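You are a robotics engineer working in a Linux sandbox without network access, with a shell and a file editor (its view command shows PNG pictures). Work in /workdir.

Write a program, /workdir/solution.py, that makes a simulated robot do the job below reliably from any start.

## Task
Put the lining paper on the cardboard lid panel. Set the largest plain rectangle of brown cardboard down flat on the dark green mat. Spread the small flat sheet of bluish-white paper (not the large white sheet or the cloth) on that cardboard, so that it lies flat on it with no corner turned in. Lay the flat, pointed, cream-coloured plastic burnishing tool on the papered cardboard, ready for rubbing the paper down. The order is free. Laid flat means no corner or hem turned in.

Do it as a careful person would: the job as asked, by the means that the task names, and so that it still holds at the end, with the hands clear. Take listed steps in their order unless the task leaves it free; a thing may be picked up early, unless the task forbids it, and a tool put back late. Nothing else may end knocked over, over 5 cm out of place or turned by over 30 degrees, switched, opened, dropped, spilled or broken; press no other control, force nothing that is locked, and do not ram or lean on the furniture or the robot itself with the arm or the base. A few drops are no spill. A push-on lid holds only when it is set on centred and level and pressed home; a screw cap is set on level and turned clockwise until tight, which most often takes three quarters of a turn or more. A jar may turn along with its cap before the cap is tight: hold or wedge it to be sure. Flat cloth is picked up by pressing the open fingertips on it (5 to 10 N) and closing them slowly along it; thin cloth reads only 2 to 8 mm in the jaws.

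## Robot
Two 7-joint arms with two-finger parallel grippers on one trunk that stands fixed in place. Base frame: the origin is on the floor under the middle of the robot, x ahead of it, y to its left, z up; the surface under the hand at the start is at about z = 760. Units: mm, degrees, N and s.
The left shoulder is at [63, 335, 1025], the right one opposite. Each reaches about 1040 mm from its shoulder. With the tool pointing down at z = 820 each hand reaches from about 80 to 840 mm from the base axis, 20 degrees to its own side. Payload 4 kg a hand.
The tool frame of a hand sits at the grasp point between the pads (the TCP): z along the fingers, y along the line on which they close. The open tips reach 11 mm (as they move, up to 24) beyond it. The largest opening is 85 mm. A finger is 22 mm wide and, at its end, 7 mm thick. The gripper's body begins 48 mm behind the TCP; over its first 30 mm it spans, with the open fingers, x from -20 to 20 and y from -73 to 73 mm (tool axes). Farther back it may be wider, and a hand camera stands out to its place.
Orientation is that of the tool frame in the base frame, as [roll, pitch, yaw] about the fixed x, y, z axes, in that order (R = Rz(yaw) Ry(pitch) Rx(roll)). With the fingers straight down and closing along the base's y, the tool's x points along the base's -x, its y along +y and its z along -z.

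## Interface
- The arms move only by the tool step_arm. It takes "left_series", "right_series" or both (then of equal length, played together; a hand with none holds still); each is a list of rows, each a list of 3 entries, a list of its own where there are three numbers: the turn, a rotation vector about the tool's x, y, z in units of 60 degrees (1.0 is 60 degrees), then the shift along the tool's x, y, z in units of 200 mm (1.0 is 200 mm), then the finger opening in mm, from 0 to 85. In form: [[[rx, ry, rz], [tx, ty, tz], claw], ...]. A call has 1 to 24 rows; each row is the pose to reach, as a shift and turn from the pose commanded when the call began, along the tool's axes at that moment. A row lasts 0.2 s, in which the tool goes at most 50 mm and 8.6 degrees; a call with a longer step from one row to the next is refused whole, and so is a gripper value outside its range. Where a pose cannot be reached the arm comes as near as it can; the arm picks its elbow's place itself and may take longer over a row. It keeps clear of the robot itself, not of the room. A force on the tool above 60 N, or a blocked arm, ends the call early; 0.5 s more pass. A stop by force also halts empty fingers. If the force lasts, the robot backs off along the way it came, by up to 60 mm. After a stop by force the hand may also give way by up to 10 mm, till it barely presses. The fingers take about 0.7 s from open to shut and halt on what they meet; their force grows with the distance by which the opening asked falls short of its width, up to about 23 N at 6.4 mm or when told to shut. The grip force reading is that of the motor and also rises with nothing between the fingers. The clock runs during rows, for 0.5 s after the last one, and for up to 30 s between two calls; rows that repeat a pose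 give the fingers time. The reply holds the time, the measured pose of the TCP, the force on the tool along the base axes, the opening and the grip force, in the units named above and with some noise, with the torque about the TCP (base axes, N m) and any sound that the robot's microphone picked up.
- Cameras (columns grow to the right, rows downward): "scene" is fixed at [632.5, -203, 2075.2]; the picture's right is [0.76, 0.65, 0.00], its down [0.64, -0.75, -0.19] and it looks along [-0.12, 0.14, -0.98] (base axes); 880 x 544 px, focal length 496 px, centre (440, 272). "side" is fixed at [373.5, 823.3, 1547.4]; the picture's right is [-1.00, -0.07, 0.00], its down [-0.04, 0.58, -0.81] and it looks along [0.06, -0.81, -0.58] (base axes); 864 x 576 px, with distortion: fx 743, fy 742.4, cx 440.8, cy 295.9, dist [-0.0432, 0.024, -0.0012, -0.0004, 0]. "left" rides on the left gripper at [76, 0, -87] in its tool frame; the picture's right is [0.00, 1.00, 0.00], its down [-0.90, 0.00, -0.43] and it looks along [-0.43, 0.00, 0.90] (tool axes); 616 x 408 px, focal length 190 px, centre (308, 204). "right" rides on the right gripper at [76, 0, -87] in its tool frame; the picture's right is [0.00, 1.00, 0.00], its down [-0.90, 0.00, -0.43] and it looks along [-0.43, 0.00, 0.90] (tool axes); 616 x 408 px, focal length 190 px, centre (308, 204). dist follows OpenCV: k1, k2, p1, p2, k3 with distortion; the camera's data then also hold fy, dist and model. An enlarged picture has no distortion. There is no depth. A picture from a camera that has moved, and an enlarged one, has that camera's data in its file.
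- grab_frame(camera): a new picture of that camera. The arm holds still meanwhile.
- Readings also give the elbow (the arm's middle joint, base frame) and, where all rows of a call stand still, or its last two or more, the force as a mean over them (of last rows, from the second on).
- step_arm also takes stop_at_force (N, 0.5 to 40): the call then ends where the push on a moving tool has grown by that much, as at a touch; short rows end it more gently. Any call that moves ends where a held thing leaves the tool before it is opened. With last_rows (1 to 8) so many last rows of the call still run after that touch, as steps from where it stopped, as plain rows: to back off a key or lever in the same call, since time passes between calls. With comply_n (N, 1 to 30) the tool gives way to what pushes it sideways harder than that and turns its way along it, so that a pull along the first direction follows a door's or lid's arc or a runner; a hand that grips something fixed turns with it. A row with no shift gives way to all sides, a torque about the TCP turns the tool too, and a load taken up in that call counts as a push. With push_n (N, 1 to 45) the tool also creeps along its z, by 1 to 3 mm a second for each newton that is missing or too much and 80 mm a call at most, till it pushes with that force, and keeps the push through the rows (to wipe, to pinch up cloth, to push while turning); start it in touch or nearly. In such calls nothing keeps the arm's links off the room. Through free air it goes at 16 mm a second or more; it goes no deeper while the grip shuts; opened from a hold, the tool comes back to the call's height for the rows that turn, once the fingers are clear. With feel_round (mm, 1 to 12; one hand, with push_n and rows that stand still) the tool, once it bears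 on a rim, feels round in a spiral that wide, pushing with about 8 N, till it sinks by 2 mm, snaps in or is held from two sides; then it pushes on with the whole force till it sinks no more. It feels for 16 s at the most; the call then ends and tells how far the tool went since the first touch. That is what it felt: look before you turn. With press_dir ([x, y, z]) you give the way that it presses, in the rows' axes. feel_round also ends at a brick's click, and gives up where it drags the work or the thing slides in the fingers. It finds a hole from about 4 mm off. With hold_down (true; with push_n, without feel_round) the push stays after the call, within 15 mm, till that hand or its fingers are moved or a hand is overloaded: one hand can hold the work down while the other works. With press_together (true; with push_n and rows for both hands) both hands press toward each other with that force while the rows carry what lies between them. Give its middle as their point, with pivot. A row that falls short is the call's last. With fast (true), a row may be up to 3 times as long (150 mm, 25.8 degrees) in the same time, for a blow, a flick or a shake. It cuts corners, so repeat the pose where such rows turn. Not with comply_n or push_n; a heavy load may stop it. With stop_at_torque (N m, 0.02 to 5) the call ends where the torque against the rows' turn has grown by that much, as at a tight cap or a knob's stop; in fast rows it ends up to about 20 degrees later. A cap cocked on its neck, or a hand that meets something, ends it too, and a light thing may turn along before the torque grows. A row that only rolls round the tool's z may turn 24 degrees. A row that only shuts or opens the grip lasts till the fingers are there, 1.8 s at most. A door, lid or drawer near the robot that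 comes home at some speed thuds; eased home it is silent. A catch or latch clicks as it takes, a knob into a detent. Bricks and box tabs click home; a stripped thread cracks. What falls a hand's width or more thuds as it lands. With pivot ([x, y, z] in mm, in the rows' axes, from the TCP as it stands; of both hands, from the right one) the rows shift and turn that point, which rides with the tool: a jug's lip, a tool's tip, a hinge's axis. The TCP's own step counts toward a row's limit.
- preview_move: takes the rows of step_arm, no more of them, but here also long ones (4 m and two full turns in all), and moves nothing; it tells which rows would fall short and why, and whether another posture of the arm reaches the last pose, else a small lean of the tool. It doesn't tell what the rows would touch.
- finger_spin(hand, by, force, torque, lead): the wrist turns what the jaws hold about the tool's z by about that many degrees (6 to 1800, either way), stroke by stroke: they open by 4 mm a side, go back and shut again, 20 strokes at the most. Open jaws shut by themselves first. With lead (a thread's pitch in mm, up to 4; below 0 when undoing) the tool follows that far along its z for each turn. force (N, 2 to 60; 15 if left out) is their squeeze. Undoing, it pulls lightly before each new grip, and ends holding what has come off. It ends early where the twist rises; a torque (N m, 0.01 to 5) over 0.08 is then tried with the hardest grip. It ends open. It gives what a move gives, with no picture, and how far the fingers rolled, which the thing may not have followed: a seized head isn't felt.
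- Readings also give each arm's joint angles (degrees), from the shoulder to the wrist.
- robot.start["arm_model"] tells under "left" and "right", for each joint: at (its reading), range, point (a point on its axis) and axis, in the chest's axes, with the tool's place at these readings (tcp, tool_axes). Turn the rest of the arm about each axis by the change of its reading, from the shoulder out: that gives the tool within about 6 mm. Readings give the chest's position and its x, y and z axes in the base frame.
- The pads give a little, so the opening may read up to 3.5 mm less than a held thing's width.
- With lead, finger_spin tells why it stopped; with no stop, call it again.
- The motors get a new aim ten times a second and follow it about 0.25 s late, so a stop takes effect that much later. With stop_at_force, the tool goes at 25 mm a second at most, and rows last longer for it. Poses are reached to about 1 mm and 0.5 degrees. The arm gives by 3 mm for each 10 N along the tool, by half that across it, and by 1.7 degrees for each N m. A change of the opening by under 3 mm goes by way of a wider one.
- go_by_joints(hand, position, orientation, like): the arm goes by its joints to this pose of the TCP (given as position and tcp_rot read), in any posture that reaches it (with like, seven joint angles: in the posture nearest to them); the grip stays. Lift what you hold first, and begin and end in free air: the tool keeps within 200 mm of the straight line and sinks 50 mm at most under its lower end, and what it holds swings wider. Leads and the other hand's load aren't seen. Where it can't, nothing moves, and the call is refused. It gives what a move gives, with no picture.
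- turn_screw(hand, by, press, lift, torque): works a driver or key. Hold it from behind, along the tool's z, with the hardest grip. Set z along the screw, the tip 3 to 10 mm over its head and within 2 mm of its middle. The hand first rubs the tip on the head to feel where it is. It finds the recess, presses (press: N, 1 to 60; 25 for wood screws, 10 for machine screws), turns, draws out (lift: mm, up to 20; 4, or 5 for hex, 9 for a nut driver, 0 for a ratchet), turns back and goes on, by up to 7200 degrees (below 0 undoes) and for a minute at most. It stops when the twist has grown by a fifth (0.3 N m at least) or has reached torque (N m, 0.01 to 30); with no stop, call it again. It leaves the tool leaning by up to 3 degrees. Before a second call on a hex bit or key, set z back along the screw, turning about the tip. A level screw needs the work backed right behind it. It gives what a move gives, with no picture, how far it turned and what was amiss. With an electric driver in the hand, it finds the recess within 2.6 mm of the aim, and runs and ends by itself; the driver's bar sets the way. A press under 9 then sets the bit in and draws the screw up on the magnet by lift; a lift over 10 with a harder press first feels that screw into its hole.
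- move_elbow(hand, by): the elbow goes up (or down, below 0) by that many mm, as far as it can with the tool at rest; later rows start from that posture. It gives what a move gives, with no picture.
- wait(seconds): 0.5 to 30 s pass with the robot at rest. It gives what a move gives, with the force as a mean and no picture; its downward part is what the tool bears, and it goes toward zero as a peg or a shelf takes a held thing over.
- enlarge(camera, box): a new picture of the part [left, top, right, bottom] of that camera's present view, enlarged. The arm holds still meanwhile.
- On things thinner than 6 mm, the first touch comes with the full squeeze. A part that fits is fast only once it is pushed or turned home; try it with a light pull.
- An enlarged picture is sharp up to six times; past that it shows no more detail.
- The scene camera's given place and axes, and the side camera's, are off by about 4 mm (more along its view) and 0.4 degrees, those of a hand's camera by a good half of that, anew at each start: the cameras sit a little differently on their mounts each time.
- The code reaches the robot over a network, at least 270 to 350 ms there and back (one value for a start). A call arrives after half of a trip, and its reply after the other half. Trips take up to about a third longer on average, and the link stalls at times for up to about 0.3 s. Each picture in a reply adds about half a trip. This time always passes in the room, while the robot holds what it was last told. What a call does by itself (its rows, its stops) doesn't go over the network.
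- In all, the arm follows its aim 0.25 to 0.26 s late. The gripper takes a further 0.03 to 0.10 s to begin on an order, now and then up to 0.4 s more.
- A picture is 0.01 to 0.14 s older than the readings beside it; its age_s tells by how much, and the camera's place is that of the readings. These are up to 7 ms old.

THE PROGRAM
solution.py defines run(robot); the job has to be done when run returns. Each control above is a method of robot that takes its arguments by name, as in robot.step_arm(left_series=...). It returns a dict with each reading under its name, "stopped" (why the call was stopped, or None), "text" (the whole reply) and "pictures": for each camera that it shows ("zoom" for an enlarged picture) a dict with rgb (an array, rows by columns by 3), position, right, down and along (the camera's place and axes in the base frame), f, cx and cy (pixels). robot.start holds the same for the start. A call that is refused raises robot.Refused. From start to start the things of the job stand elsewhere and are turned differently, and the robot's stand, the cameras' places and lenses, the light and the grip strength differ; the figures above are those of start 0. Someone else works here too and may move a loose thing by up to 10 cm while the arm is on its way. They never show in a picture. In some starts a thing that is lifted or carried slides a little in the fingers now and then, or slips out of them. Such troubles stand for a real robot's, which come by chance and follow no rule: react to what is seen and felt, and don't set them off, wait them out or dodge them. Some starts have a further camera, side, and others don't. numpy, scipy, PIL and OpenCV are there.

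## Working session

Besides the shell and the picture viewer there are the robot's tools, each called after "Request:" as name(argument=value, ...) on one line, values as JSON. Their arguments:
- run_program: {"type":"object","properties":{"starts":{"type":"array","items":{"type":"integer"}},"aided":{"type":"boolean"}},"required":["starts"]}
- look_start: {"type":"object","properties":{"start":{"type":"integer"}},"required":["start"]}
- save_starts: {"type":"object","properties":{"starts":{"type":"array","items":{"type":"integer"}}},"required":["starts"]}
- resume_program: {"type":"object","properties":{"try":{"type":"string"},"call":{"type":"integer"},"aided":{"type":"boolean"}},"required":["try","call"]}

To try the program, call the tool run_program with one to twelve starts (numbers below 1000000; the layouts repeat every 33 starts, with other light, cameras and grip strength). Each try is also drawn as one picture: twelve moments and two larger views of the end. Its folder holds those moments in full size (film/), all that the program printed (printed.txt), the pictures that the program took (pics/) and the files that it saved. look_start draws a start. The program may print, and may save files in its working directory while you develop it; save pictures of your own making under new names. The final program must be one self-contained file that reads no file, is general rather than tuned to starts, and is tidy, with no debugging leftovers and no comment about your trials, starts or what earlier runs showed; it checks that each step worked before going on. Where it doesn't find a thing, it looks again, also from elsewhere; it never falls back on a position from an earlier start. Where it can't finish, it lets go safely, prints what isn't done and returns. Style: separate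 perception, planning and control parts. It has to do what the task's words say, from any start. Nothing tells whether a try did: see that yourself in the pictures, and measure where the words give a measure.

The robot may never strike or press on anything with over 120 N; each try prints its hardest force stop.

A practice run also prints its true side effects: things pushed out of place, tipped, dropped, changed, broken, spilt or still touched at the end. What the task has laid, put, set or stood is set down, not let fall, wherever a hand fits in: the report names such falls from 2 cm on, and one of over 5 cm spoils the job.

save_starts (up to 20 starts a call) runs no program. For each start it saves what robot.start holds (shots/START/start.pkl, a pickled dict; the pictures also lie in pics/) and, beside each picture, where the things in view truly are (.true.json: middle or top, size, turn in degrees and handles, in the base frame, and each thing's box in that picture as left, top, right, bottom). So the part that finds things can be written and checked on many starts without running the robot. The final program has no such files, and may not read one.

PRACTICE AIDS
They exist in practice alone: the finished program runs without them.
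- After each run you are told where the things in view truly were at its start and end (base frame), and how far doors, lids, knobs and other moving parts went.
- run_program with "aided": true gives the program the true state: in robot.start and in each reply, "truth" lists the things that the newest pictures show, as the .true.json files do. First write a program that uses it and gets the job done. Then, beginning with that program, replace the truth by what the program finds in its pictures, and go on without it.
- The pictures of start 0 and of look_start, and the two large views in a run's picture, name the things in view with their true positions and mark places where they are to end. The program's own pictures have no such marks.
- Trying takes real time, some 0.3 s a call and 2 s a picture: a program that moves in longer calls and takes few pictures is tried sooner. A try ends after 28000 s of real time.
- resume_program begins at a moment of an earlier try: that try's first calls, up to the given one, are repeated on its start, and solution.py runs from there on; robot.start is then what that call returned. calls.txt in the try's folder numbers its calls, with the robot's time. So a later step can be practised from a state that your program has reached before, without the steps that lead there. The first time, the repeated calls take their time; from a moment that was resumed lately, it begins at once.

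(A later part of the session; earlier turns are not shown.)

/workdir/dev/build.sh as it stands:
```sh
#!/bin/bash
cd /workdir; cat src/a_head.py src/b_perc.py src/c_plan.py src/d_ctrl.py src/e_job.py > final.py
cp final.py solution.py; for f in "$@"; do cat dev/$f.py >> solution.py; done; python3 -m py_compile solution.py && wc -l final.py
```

Request:
run_program(starts=[128,62,26,40], aided=true)

```text
start 128: the program ran to its end; ended at 251 s after 120 calls; force stops 0; side effects: none; picture: runs/022_start128/film.png
truly, at the start (base frame, mm): lid panel middle [469.0, 230.0, 909.0], turned 0.0 degrees; craft mat middle [779.0, -64.0, 764.0], turned -90.0 degrees; lining paper middle [460.0, -100.0, 760.0]; lid panel top [469.0, 230.0, 911.0], turned 0.0 degrees; burnisher middle [306.0, -157.0, 764.0], turned 51.0 degrees; keepsake box lid middle [497.0, 230.0, 888.0], turned to -0.0 degrees (shut 0.0, open 110.0); keepsake box middle [501.0, 230.0, 822.0], turned -90.0 degrees; keepsake box drawer middle [483.0, 230.0, 782.0], slid to -0.0 (shut 0.0, open 95.0)
truly, at the end (base frame, mm): lid panel middle [778.0, -102.0, 767.0], turned -87.0 degrees; craft mat middle [779.0, -64.0, 764.0], turned -90.0 degrees; lining paper middle [784.0, -100.0, 769.0]; lid panel top [778.0, -102.0, 768.0], turned -87.0 degrees; burnisher middle [780.0, -109.0, 773.0], turned -129.0 degrees; desk pad middle [807.0, -63.0, 768.0], turned -90.0 degrees; foam strip middle [614.0, -13.0, 761.0], turned 84.0 degrees; straightedge middle [696.0, -289.0, 761.0], turned 174.0 degrees; glitter lid middle [871.0, -330.0, 829.0], turned -90.0 degrees; cardboard offcut middle [649.0, -359.0, 761.0], turned -90.0 degrees; trinket box middle [871.0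, -325.0, 797.0], turned -90.0 degrees; white paint cap middle [632.0, -429.0, 824.0], turned 130.0 degrees; red lid middle [737.0, -444.0, 826.0], turned -90.0 degrees; lime paint cap middle [604.0, -427.0, 806.0], turned 140.0 degrees; paint bottle middle [632.0, -429.0, 793.0], turned 130.0 degrees; glue brush middle [816.0, -457.0, 851.0], turned 0.0 degrees
truly, parts that move: keepsake box lid turns from 0 (shut) to 110 (open) degrees: -0 at the start, -0 to -0 on the way, -0 at the end; keepsake box drawer slides from 0 (shut) to 95 (open) mm: -0 at the start, -0 to -0 on the way, 0 at the end; punch lever turns from 0 (shut) to 26 (open) degrees: -0 at the start, -0 to -0 on the way, -0 at the end
Done: the panel is on the mat, the paper on the panel and the burnisher on the paper.

start 62: the program ran to its end; ended at 292 s after 143 calls; force stops 0; side effects: none; picture: runs/022_start62/film.png
truly, at the start (base frame, mm): lid panel middle [469.0, 230.0, 909.0], turned 0.0 degrees; craft mat middle [779.0, -64.0, 764.0], turned -90.0 degrees; lining paper middle [460.0, -100.0, 760.0]; lid panel top [469.0, 230.0, 911.0], turned 0.0 degrees; burnisher middle [306.0, -157.0, 764.0], turned 51.0 degrees; keepsake box lid middle [497.0, 230.0, 888.0], turned to -0.0 degrees (shut 0.0, open 110.0); keepsake box middle [501.0, 230.0, 822.0], turned -90.0 degrees
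truly, at the end (base frame, mm): lid panel middle [758.0, -104.0, 767.0], turned -91.0 degrees; craft mat middle [779.0, -64.0, 764.0], turned -90.0 degrees; lining paper middle [758.0, -106.0, 769.0]; lid panel top [758.0, -104.0, 768.0], turned -91.0 degrees; burnisher middle [755.0, -110.0, 773.0], turned -133.0 degrees; foam strip middle [614.0, -13.0, 761.0], turned 84.0 degrees; straightedge middle [696.0, -289.0, 761.0], turned 174.0 degrees; desk pad middle [807.0, -63.0, 768.0], turned -90.0 degrees; cardboard offcut middle [649.0, -359.0, 761.0], turned -90.0 degrees; glitter lid middle [871.0, -330.0, 829.0], turned -90.0 degrees; white paint cap middle [632.0, -429.0, 824.0], turned 130.0 degrees; trinket box middle [871.0, -325.0, 797.0], turned -90.0 degrees; lime paint cap middle [604.0, -427.0, 806.0], turned 140.0 degrees; paint bottle middle [632.0, -429.0, 793.0], turned 130.0 degrees; red lid middle [737.0, -444.0, 826.0], turned -90.0 degrees; paint bottle middle [604.0, -427.0, 784.0], turned 140.0 degrees
truly, parts that move: keepsake box lid turns from 0 (shut) to 110 (open) degrees: -0 at the start, -0 to -0 on the way, -0 at the end; punch lever turns from 0 (shut) to 26 (open) degrees: -0 at the start, -0 to -0 on the way, -0 at the end; keepsake box drawer slides from 0 (shut) to 95 (open) mm: -0 at the start, -0 to -0 on the way, 0 at the end
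Done: the panel is on the mat, the paper on the panel and the burnisher on the paper.

start 26: the program ran to its end; ended at 288 s after 142 calls; force stops 0; side effects: none; picture: runs/022_start26/film.png
truly, at the start (base frame, mm): lid panel middle [469.0, 230.0, 909.0], turned 0.0 degrees; craft mat middle [779.0, -63.0, 764.0], turned -90.0 degrees; lining paper middle [461.0, -100.0, 760.0]; lid panel top [469.0, 230.0, 911.0], turned 0.0 degrees; burnisher middle [407.0, -178.0, 765.0], turned 179.0 degrees; keepsake box lid middle [497.0, 230.0, 888.0], turned to -0.0 degrees (shut 0.0, open 110.0); keepsake box middle [501.0, 230.0, 822.0], turned -90.0 degrees
truly, at the end (base frame, mm): lid panel middle [761.0, -103.0, 767.0], turned -90.0 degrees; craft mat middle [779.0, -63.0, 764.0], turned -90.0 degrees; lining paper middle [765.0, -101.0, 769.0]; lid panel top [761.0, -103.0, 768.0], turned -90.0 degrees; burnisher middle [768.0, -98.0, 773.0], turned 49.0 degrees; foam strip middle [614.0, -13.0, 761.0], turned 84.0 degrees; desk pad middle [807.0, -62.0, 768.0], turned -90.0 degrees; straightedge middle [696.0, -289.0, 761.0], turned 174.0 degrees; glitter lid middle [871.0, -330.0, 829.0], turned -90.0 degrees; cardboard offcut middle [649.0, -359.0, 761.0], turned -90.0 degrees; white paint cap middle [632.0, -429.0, 824.0], turned 130.0 degrees; trinket box middle [871.0, -324.0, 797.0], turned -90.0 degrees; lime paint cap middle [604.0, -427.0, 806.0], turned 140.0 degrees; paint bottle middle [632.0, -429.0, 793.0], turned 130.0 degrees; red lid middle [737.0, -444.0, 826.0], turned -90.0 degrees; paint bottle middle [604.0, -427.0, 784.0], turned 140.0 degrees
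truly, parts that move: keepsake box lid turns from 0 (shut) to 110 (open) degrees: -0 at the start, -0 to -0 on the way, -0 at the end; punch lever turns from 0 (shut) to 26 (open) degrees: -0 at the start, -0 to -0 on the way, -0 at the end; keepsake box drawer slides from 0 (shut) to 95 (open) mm: -0 at the start, -0 to -0 on the way, 0 at the end
Done: the panel is on the mat, the paper on the panel and the burnisher on the paper.

start 40: the program ran to its end; ended at 295 s after 142 calls; force stops 0; side effects: none; picture: runs/022_start40/film.png
truly, at the start (base frame, mm): lid panel middle [469.0, 280.0, 909.0], turned 0.0 degrees; craft mat middle [779.0, -14.0, 764.0], turned -90.0 degrees; lining paper middle [460.0, -50.0, 760.0]; lid panel top [469.0, 280.0, 911.0], turned 0.0 degrees; burnisher middle [409.0, -198.0, 764.0], turned -76.0 degrees; keepsake box lid middle [497.0, 280.0, 888.0], turned to -0.0 degrees (shut 0.0, open 110.0)
truly, at the end (base frame, mm): lid panel middle [767.0, -73.0, 767.0], turned -91.0 degrees; craft mat middle [779.0, -14.0, 764.0], turned -90.0 degrees; lining paper middle [774.0, -72.0, 769.0]; lid panel top [767.0, -73.0, 768.0], turned -91.0 degrees; burnisher middle [775.0, -74.0, 773.0], turned 48.0 degrees; straightedge middle [696.0, -239.0, 761.0], turned 174.0 degrees; foam strip middle [614.0, 37.0, 761.0], turned 84.0 degrees; desk pad middle [807.0, -13.0, 768.0], turned -90.0 degrees; glitter lid middle [871.0, -280.0, 829.0], turned -90.0 degrees; cardboard offcut middle [649.0, -309.0, 761.0], turned -90.0 degrees; white paint cap middle [632.0, -379.0, 824.0], turned 130.0 degrees; trinket box middle [871.0, -275.0, 797.0], turned -90.0 degrees; lime paint cap middle [604.0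, -377.0, 806.0], turned 140.0 degrees; red lid middle [737.0, -394.0, 826.0], turned -90.0 degrees; paint bottle middle [632.0, -379.0, 793.0], turned 130.0 degrees; paint bottle middle [604.0, -377.0, 784.0], turned 140.0 degrees
truly, parts that move: keepsake box lid turns from 0 (shut) to 110 (open) degrees: -0 at the start, -0 to -0 on the way, -0 at the end; keepsake box drawer slides from 0 (shut) to 95 (open) mm: -0 at the start, -0 to -0 on the way, 0 at the end
Done: the panel is on the mat, the paper on the panel and the burnisher on the paper.
```

```bash
cd /workdir; for s in 128 62 26 40; do echo == $s; grep "park_burn\|>>" runs/022_start$s/log.txt | sed 's/w=.*q=/q=/' | cut -c1-170; done; diff <(head -45 runs/021_start128/log.txt | cut -c1-110) <(head -45 runs/022_start128/log.txt| cut -c1-110) | head -100 | grep -i "see\|lower\|slip"; grep -n "burnisher \[" runs/022_start128/log.txt | cut -c1-200
```

```text
== 128
>> Done: the panel is on the mat, the paper on the panel and the burnisher on the paper.
== 62
59 r park_burnisher/move_burnisher t=118 p=[ 302.8 -160.1  838.1] rot=[ 180.  -25. -128.] q=[  49.   35.   14.  110.   -2.   61. -164.] el=[ 222. -152. 1372.]
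61 r park_burnisher/move_burnisher t=120 p=[ 304.7 -159.   791.3] rot=[ 180.  -25. -129.] q=[  51.   41.   16.  111.   -5.   54. -161.] el=[ 240. -117. 1342.]
67 r park_burnisher/move_burnisher t=132 p=[ 290.3 -179.   804.9] rot=[-180.  -25.  -90.] q=[  60.   34.   13.  122.   14.   44. -150.] el=[ 184. -128. 1376.]
71 r park_burnisher/move_burnisher t=140 p=[ 291.1 -180.6  988.9] rot=[-180.  -25.  -90.] q=[  62.   13.   14.  109.   14.   77. -143.] el=[ 110. -250. 1434.]
>> Done: the panel is on the mat, the paper on the panel and the burnisher on the paper.
== 26
57 r park_burnisher/move_burnisher t=116 p=[ 411.6 -175.9  838.6] rot=[-179.  -25.  179.] q=[ -7.  51. -44.  91.  21.  73. 138.] el=[ 377. -381. 1295.]
59 r park_burnisher/move_burnisher t=118 p=[ 410.5 -176.4  792.4] rot=[180. -25. 180.] q=[ -7.  55. -42.  93.  23.  67. 138.] el=[ 400. -379. 1270.]
66 r park_burnisher/move_burnisher t=137 p=[ 388.5 -219.3  803.9] rot=[180. -25. -45.] q=[  57.   32.   23.  132.   41.   19. -122.] el=[ 188. -144. 1380.]
70 r park_burnisher/move_burnisher t=145 p=[ 388.8 -217.8  989.2] rot=[-180.  -25.  -45.] q=[ 53.   6.  14. 117.  28.  57. -99.] el=[  94. -293. 1441.]
>> Done: the panel is on the mat, the paper on the panel and the burnisher on the paper.
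== 40
58 r park_burnisher/move_burnisher t=118 p=[ 405.9 -198.6  837.5] rot=[180. -25. -76.] q=[  47.   33.   12.  113.   23.   47. -130.] el=[ 222. -163. 1375.]
60 r park_burnisher/move_burnisher t=120 p=[ 407.7 -193.5  792.1] rot=[-180.  -25.  -76.] q=[  49.   39.   13.  114.   24.   40. -134.] el=[ 243. -132. 1351.]
66 r park_burnisher/move_burnisher t=133 p=[ 368.5 -179.3  806. ] rot=[180. -25. -45.] q=[  57.   32.   11.  129.   45.   28. -133.] el=[ 186. -148. 1383.]
70 r park_burnisher/move_burnisher t=142 p=[ 369.5 -179.3  986.4] rot=[-180.  -25.  -45.] q=[  52.    9.    4.  115.   28.   61. -107.] el=[ 103. -282. 1438.]
>> Done: the panel is on the mat, the paper on the panel and the burnisher on the paper.
<   7 SEE panel ['right'] sup=[0.74, 0.74, 0.38] [463.5 216.  931.9] yaw=-0.7 tilt=9.1 err=[ -5.5 -14.   22.9] d
>   7 SEE panel ['right'] sup=[0.74, 0.74, 0.36] [463.5 216.1 931.8] yaw=-0.7 tilt=9.1 err=[ -5.5 -13.9  22.8] d
<   17 SEE burnisher ['right'] sup=[1.0, 1.0, 0.45, 0.77, 0.79, 0.52] [ 299.9 -159.4  764.5] yaw=51.3 tilt=0.0 e
<   20 SEE mat ['right'] sup=[0.73, 0.73, 0.5, 0.34] [782.  -56.2 762.5] yaw=90.8 tilt=0.0 err=[ 3.   7.8 -1.5] 
<   27 SEE panel ['left'] sup=[1.0, 1.0, 1.0, 1.0] [468.  230.5 911.6] yaw=-0.0 tilt=9.0 err=[-1.   0.5  2.6] dy
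<   30 SEE panel ['left', 'right'] sup=[0.99, 0.99] [467.7 230.4 908.8] yaw=-0.1 tilt=8.7 err=[-1.3  0.4 -0.2] d
<   32 SEE panel ['left'] sup=[1.0, 1.0] [468.2 230.3 911.9] yaw=-0.0 tilt=9.1 err=[-0.8  0.3  2.9] dyaw=-0.0 
< 37 r set_panel_on_mat/lower_panel t=66 p=[670.2 -23.  978.9] rot=[-90.   0. -89.] w=3.5 gf=19.7 F=[0.5, 0.2, 0
< 38 r set_panel_on_mat/lower_panel t=68 p=[681.1 -23.2 843.3] rot=[-109.   -0.  -90.] w=3.5 gf=19.8 F=[0.0, 0.2
< 39 r lower_panel/touch_down t=72 p=[681.6 -23.2 820.1] rot=[-109.   -0.  -90.] w=3.5 gf=19.7 F=[0.1, -0.3, 0.4
< 40 r lower_panel/slip_out t=75 p=[687.8 -22.5 804.5] rot=[-128.   -0.  -89.] w=39.6 gf=0.5 F=[-0.7, -0.6, -0.6
< 41 r slip_out/touch_down t=77 p=[687.5 -22.8 799.7] rot=[-128.   -0.  -89.] w=39.2 gf=0.2 F=[0.2, 0.3, 0.6] q=
< 42 r lower_panel/slip_out t=80 p=[652.7 -23.1 802.2] rot=[-128.   -0.  -89.] w=39.8 gf=0.1 F=[0.4, 0.6, 0.0] q
< 43 r lower_panel/slip_out t=82 p=[623.1 -23.9 972.3] rot=[-110.   -0.  -89.] w=39.8 gf=0.0 F=[-0.1, -0.4, -0.3
<   49 SEE mat ['right'] sup=[0.73, 0.73, 0.46, 0.48] [781.4 -56.  762.5] yaw=90.8 tilt=0.0 err=[ 2.4  8.  -1.5]
<   50 SEE panel ['right'] sup=[1.0, 1.0] [ 768.2 -107.4  767. ] yaw=89.0 tilt=0.0 err=[ 3.2 -0.4  0. ] dyaw=-0.
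>   17 SEE burnisher ['right'] sup=[1.0, 1.0, 0.45, 0.77, 0.77, 0.5] [ 299.9 -159.4  764.5] yaw=51.3 tilt=0.0 er
>   20 SEE mat ['right'] sup=[0.7, 0.7, 0.5, 0.31] [782.  -56.4 762.5] yaw=90.8 tilt=0.0 err=[ 3.   7.6 -1.5] dy
>   26 SEE panel ['left'] sup=[1.0, 1.0] [468.2 230.1 911.8] yaw=-0.1 tilt=9.0 err=[-0.8  0.1  2.8] dyaw=-0.1 
>   29 SEE panel ['left', 'right'] sup=[0.99, 0.99] [467.6 230.  909.1] yaw=-0.2 tilt=8.5 err=[-1.4  0.   0.1] d
>   31 SEE panel ['left'] sup=[1.0, 1.0] [468.2 230.1 912.2] yaw=-0.0 tilt=9.2 err=[-0.8  0.1  3.2] dyaw=-0.0 
> 36 r set_panel_on_mat/lower_panel t=66 p=[669.5 -24.3 978.5] rot=[-90.   0. -89.] w=3.5 gf=19.7 F=[0.3, 0.0, -
> 37 r set_panel_on_mat/lower_panel t=68 p=[680.8 -23.7 842.9] rot=[-109.   -0.  -89.] w=3.5 gf=19.4 F=[-0.5, 0.
> 38 r lower_panel/touch_down t=72 p=[682.  -24.2 820.6] rot=[-108.   -1.  -89.] w=3.5 gf=19.8 F=[0.1, -1.0, 1.5
> 39 r lower_panel/slip_out t=75 p=[687.3 -22.6 804.4] rot=[-129.    0.  -89.] w=39.7 gf=0.0 F=[0.9, 0.4, -0.5] 
> 40 r slip_out/touch_down t=77 p=[686.8 -23.1 799.9] rot=[-129.    0.  -89.] w=39.7 gf=0.0 F=[0.2, 0.2, 0.3] q=
> 41 r lower_panel/slip_out t=80 p=[653.7 -23.6 801.5] rot=[-128.    0.  -89.] w=39.7 gf=0.1 F=[-0.1, -0.2, 0.2]
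> 42 r lower_panel/slip_out t=82 p=[623.1 -24.8 971.3] rot=[-110.    0.  -89.] w=39.7 gf=0.1 F=[0.0, -0.5, -0.1]
>   48 SEE mat ['right'] sup=[0.75, 0.75, 0.43, 0.5] [781.8 -56.  762.5] yaw=90.8 tilt=0.0 err=[ 2.8  8.  -1.5] 
>   49 SEE panel ['right'] sup=[0.36, 1.0] [ 781.9 -101.6  767. ] yaw=93.0 tilt=0.0 err=[3.9 0.4 0. ] dyaw=0.0 
6:  9 SEE burnisher ['right'] sup=[0.0, 0.0] None  TRUE [306.0, -157.0, 764.0] 51.0 0 None
7:  10 SEE burnisher ['left'] sup=[0.0, 0.0] None  TRUE [306.0, -157.0, 764.0] 51.0 0 None
8:  12 SEE burnisher ['scene'] sup=[0.52, 0.47, 0.44, 0.4, 0.5, 0.39, 0.52, 0.45, 0.5, 0.45, 0.48, 0.5] None  TRUE [306.0, -157.0, 764.0] 51.0 0 None
9:  13 SEE burnisher ['right'] sup=[0.0, 0.0] None  TRUE [306.0, -157.0, 764.0] 51.0 0 None
10:  14 SEE burnisher ['left'] sup=[0.0, 0.0] None  TRUE [306.0, -157.0, 764.0] 51.0 0 None
11:  16 SEE burnisher ['scene'] sup=[0.48, 0.44, 0.39, 0.42, 0.48, 0.53, 0.45, 0.48, 0.4, 0.42, 0.47, 0.55] None  TRUE [306.0, -157.0, 764.0] 51.0 0 None
12:  17 SEE burnisher ['right'] sup=[1.0, 1.0, 0.45, 0.77, 0.77, 0.5] [ 299.9 -159.4  764.5] yaw=51.3 tilt=0.0 err=[-3.3  1.1  0.5] dyaw=0.3 
47:  56 SEE burnisher ['right'] sup=[1.0, 1.0, 0.51, 0.93, 0.85, 0.59] [ 305.1 -160.9  764.5] yaw=51.2 tilt=0.0 err=[ 2.  -0.4  0.5] dyaw=0.2 
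87:  96 SEE burnisher ['right'] sup=[1.0, 1.0, 0.44, 0.81, 0.82, 0.57] [ 306.9 -159.8  764.5] yaw=51.1 tilt=0.0 err=[3.7 0.7 0.5] dyaw=0.1 
90:  102 SEE burnisher ['right'] sup=[1.0, 1.0, 0.57, 0.79, 0.84, 0.63] [ 300.1 -162.4  764.5] yaw=51.3 tilt=0.0 err=[-3.1 -1.9  0.5] dyaw=0.3 
92:  104 SEE burnisher ['right'] sup=[0.83, 0.76, 0.76, 0.72] [ 300.2 -162.2  764.5] yaw=51.2 tilt=0.0 err=[-3.  -1.7  0.5] dyaw=0.2 
108:  120 SEE burnisher ['right'] sup=[0.84, 1.0, 0.49, 1.0, 0.77, 0.55] [ 785.8 -105.8  774. ] yaw=-129.5 tilt=0.0 err=[ 2.9 -0.2  1. ] dyaw=-0.5 
```

Request:
resume_program(try="021_start128", call=98, aided=true)

```text
start 128: the program crashed; ended at 177 s after 0 calls; force stops 0; side effects: glue bottle tipped; glue bottle was pushed out of place; picture: runs/023_start128/film.png
truly, at the start (base frame, mm): lid panel middle [469.0, 230.0, 909.0], turned 0.0 degrees; craft mat middle [779.0, -64.0, 764.0], turned -90.0 degrees; lining paper middle [460.0, -100.0, 760.0]; lid panel top [469.0, 230.0, 911.0], turned 0.0 degrees; burnisher middle [306.0, -157.0, 764.0], turned 51.0 degrees; keepsake box lid middle [497.0, 230.0, 888.0], turned to -0.0 degrees (shut 0.0, open 110.0); keepsake box middle [501.0, 230.0, 822.0], turned -90.0 degrees; keepsake box drawer middle [483.0, 230.0, 782.0], slid to -0.0 (shut 0.0, open 95.0)
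truly, at the end (base frame, mm): lid panel middle [762.0, -106.0, 767.0], turned -91.0 degrees; craft mat middle [779.0, -64.0, 764.0], turned -90.0 degrees; lining paper middle [418.0, -58.0, 760.0]; lid panel top [762.0, -106.0, 768.0], turned -91.0 degrees; burnisher middle [323.0, -506.0, 764.0], turned -135.0 degrees; keepsake box lid middle [497.0, 230.0, 888.0], turned to -0.0 degrees (shut 0.0, open 110.0); foam strip middle [614.0, -13.0, 761.0], turned 84.0 degrees; keepsake box middle [501.0, 230.0, 822.0], turned -90.0 degrees; keepsake box drawer middle [483.0, 230.0, 782.0], slid to 0.0 (shut 0.0, open 95.0); bow middle [489.0, -362.0, 765.0], turned -95.0 degrees; paper sheet middle [476.0, 575.0, 760.0]; straightedge middle [696.0, -289.0, 761.0], turned 174.0 degrees; punch lever middle [503.0, 740.0, 825.0], turned to -0.0 degrees (shut 0.0, open 26.0)
truly, parts that move: keepsake box lid turns from 0 (shut) to 110 (open) degrees: -0 at the start, -0 to -0 on the way, -0 at the end; keepsake box drawer slides from 0 (shut) to 95 (open) mm: -0 at the start, -0 to -0 on the way, 0 at the end; punch lever turns from 0 (shut) to 26 (open) degrees: -0 at the start, -0 to -0 on the way, -0 at the end
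Traceback (most recent call last):
  File "solution.py", line 1321, in run
    try: _run(_Robot(robot))
         ~~~~^^^^^^^^^^^^^^^
  File "solution.py", line 1276, in run
    Job(robot).do()
    ~~~^^^^^^^
  File "solution.py", line 956, in __init__
    self.scene = Scene(Eyes(robot, {"left": self.left, "right": self.right}))
                       ~~~~^^^^^^^^^^^^^^^^^^^^^^^^^^^^^^^^^^^^^^^^^^^^^^^^^
  File "solution.py", line 469, in __init__
    data = robot.start["pictures"][name]
           ~~~~~~~~~~~~~~~~~~~~~~~^^^^^^
KeyError: 'right'
```

```bash
cd /workdir; cat > dev/resume.py <<'E'
_run2=run
def run(robot):
    robot.start.setdefault('pictures',{})
    for c in('left','right','scene'): robot.start['pictures'][c]=robot.grab_frame(camera=c)['pictures'][c]
    _run2(robot)
E
dev/build.sh hooks resume
```

```text
1276 final.py
```

Request:
resume_program(try="021_start128", call=98, aided=true)

```text
start 128: the program ran to its end; ended at 351 s after 88 calls; force stops 0; side effects: glue bottle tipped; glue bottle was pushed out of place; picture: runs/024_start128/film.png
truly, at the start (base frame, mm): lid panel middle [469.0, 230.0, 909.0], turned 0.0 degrees; craft mat middle [779.0, -64.0, 764.0], turned -90.0 degrees; lining paper middle [460.0, -100.0, 760.0]; lid panel top [469.0, 230.0, 911.0], turned 0.0 degrees; burnisher middle [306.0, -157.0, 764.0], turned 51.0 degrees; keepsake box lid middle [497.0, 230.0, 888.0], turned to -0.0 degrees (shut 0.0, open 110.0); keepsake box middle [501.0, 230.0, 822.0], turned -90.0 degrees; keepsake box drawer middle [483.0, 230.0, 782.0], slid to -0.0 (shut 0.0, open 95.0)
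truly, at the end (base frame, mm): lid panel middle [762.0, -106.0, 767.0], turned -91.0 degrees; craft mat middle [779.0, -64.0, 764.0], turned -90.0 degrees; lining paper middle [766.0, -102.0, 769.0]; lid panel top [762.0, -106.0, 768.0], turned -91.0 degrees; burnisher middle [771.0, -98.0, 773.0], turned 49.0 degrees; foam strip middle [614.0, -13.0, 761.0], turned 84.0 degrees; desk pad middle [807.0, -63.0, 768.0], turned -90.0 degrees; straightedge middle [696.0, -289.0, 761.0], turned 174.0 degrees; glitter lid middle [871.0, -330.0, 829.0], turned -90.0 degrees; cardboard offcut middle [649.0, -359.0, 761.0], turned -90.0 degrees; white paint cap middle [632.0, -429.0, 824.0], turned 130.0 degrees; trinket box middle [871.0, -325.0, 797.0], turned -90.0 degrees; lime paint cap middle [604.0, -427.0, 806.0], turned 140.0 degrees; red lid middle [737.0, -444.0, 826.0], turned -90.0 degrees; paint bottle middle [632.0, -429.0, 793.0], turned 130.0 degrees; paint bottle middle [604.0, -427.0, 784.0], turned 140.0 degrees
truly, parts that move: keepsake box lid turns from 0 (shut) to 110 (open) degrees: -0 at the start, -0 to -0 on the way, -0 at the end; keepsake box drawer slides from 0 (shut) to 95 (open) mm: -0 at the start, -0 to -0 on the way, 0 at the end; punch lever turns from 0 (shut) to 26 (open) degrees: -0 at the start, -0 to -0 on the way, -0 at the end
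Done: the panel is on the mat, the paper on the panel and the burnisher on the paper.
```

```bash
cd /workdir; dev/build.sh; cmp final.py solution.py && cp solution.py dev/sol_025.py; awk 'length>118' solution.py
```

```text
1276 final.py
```

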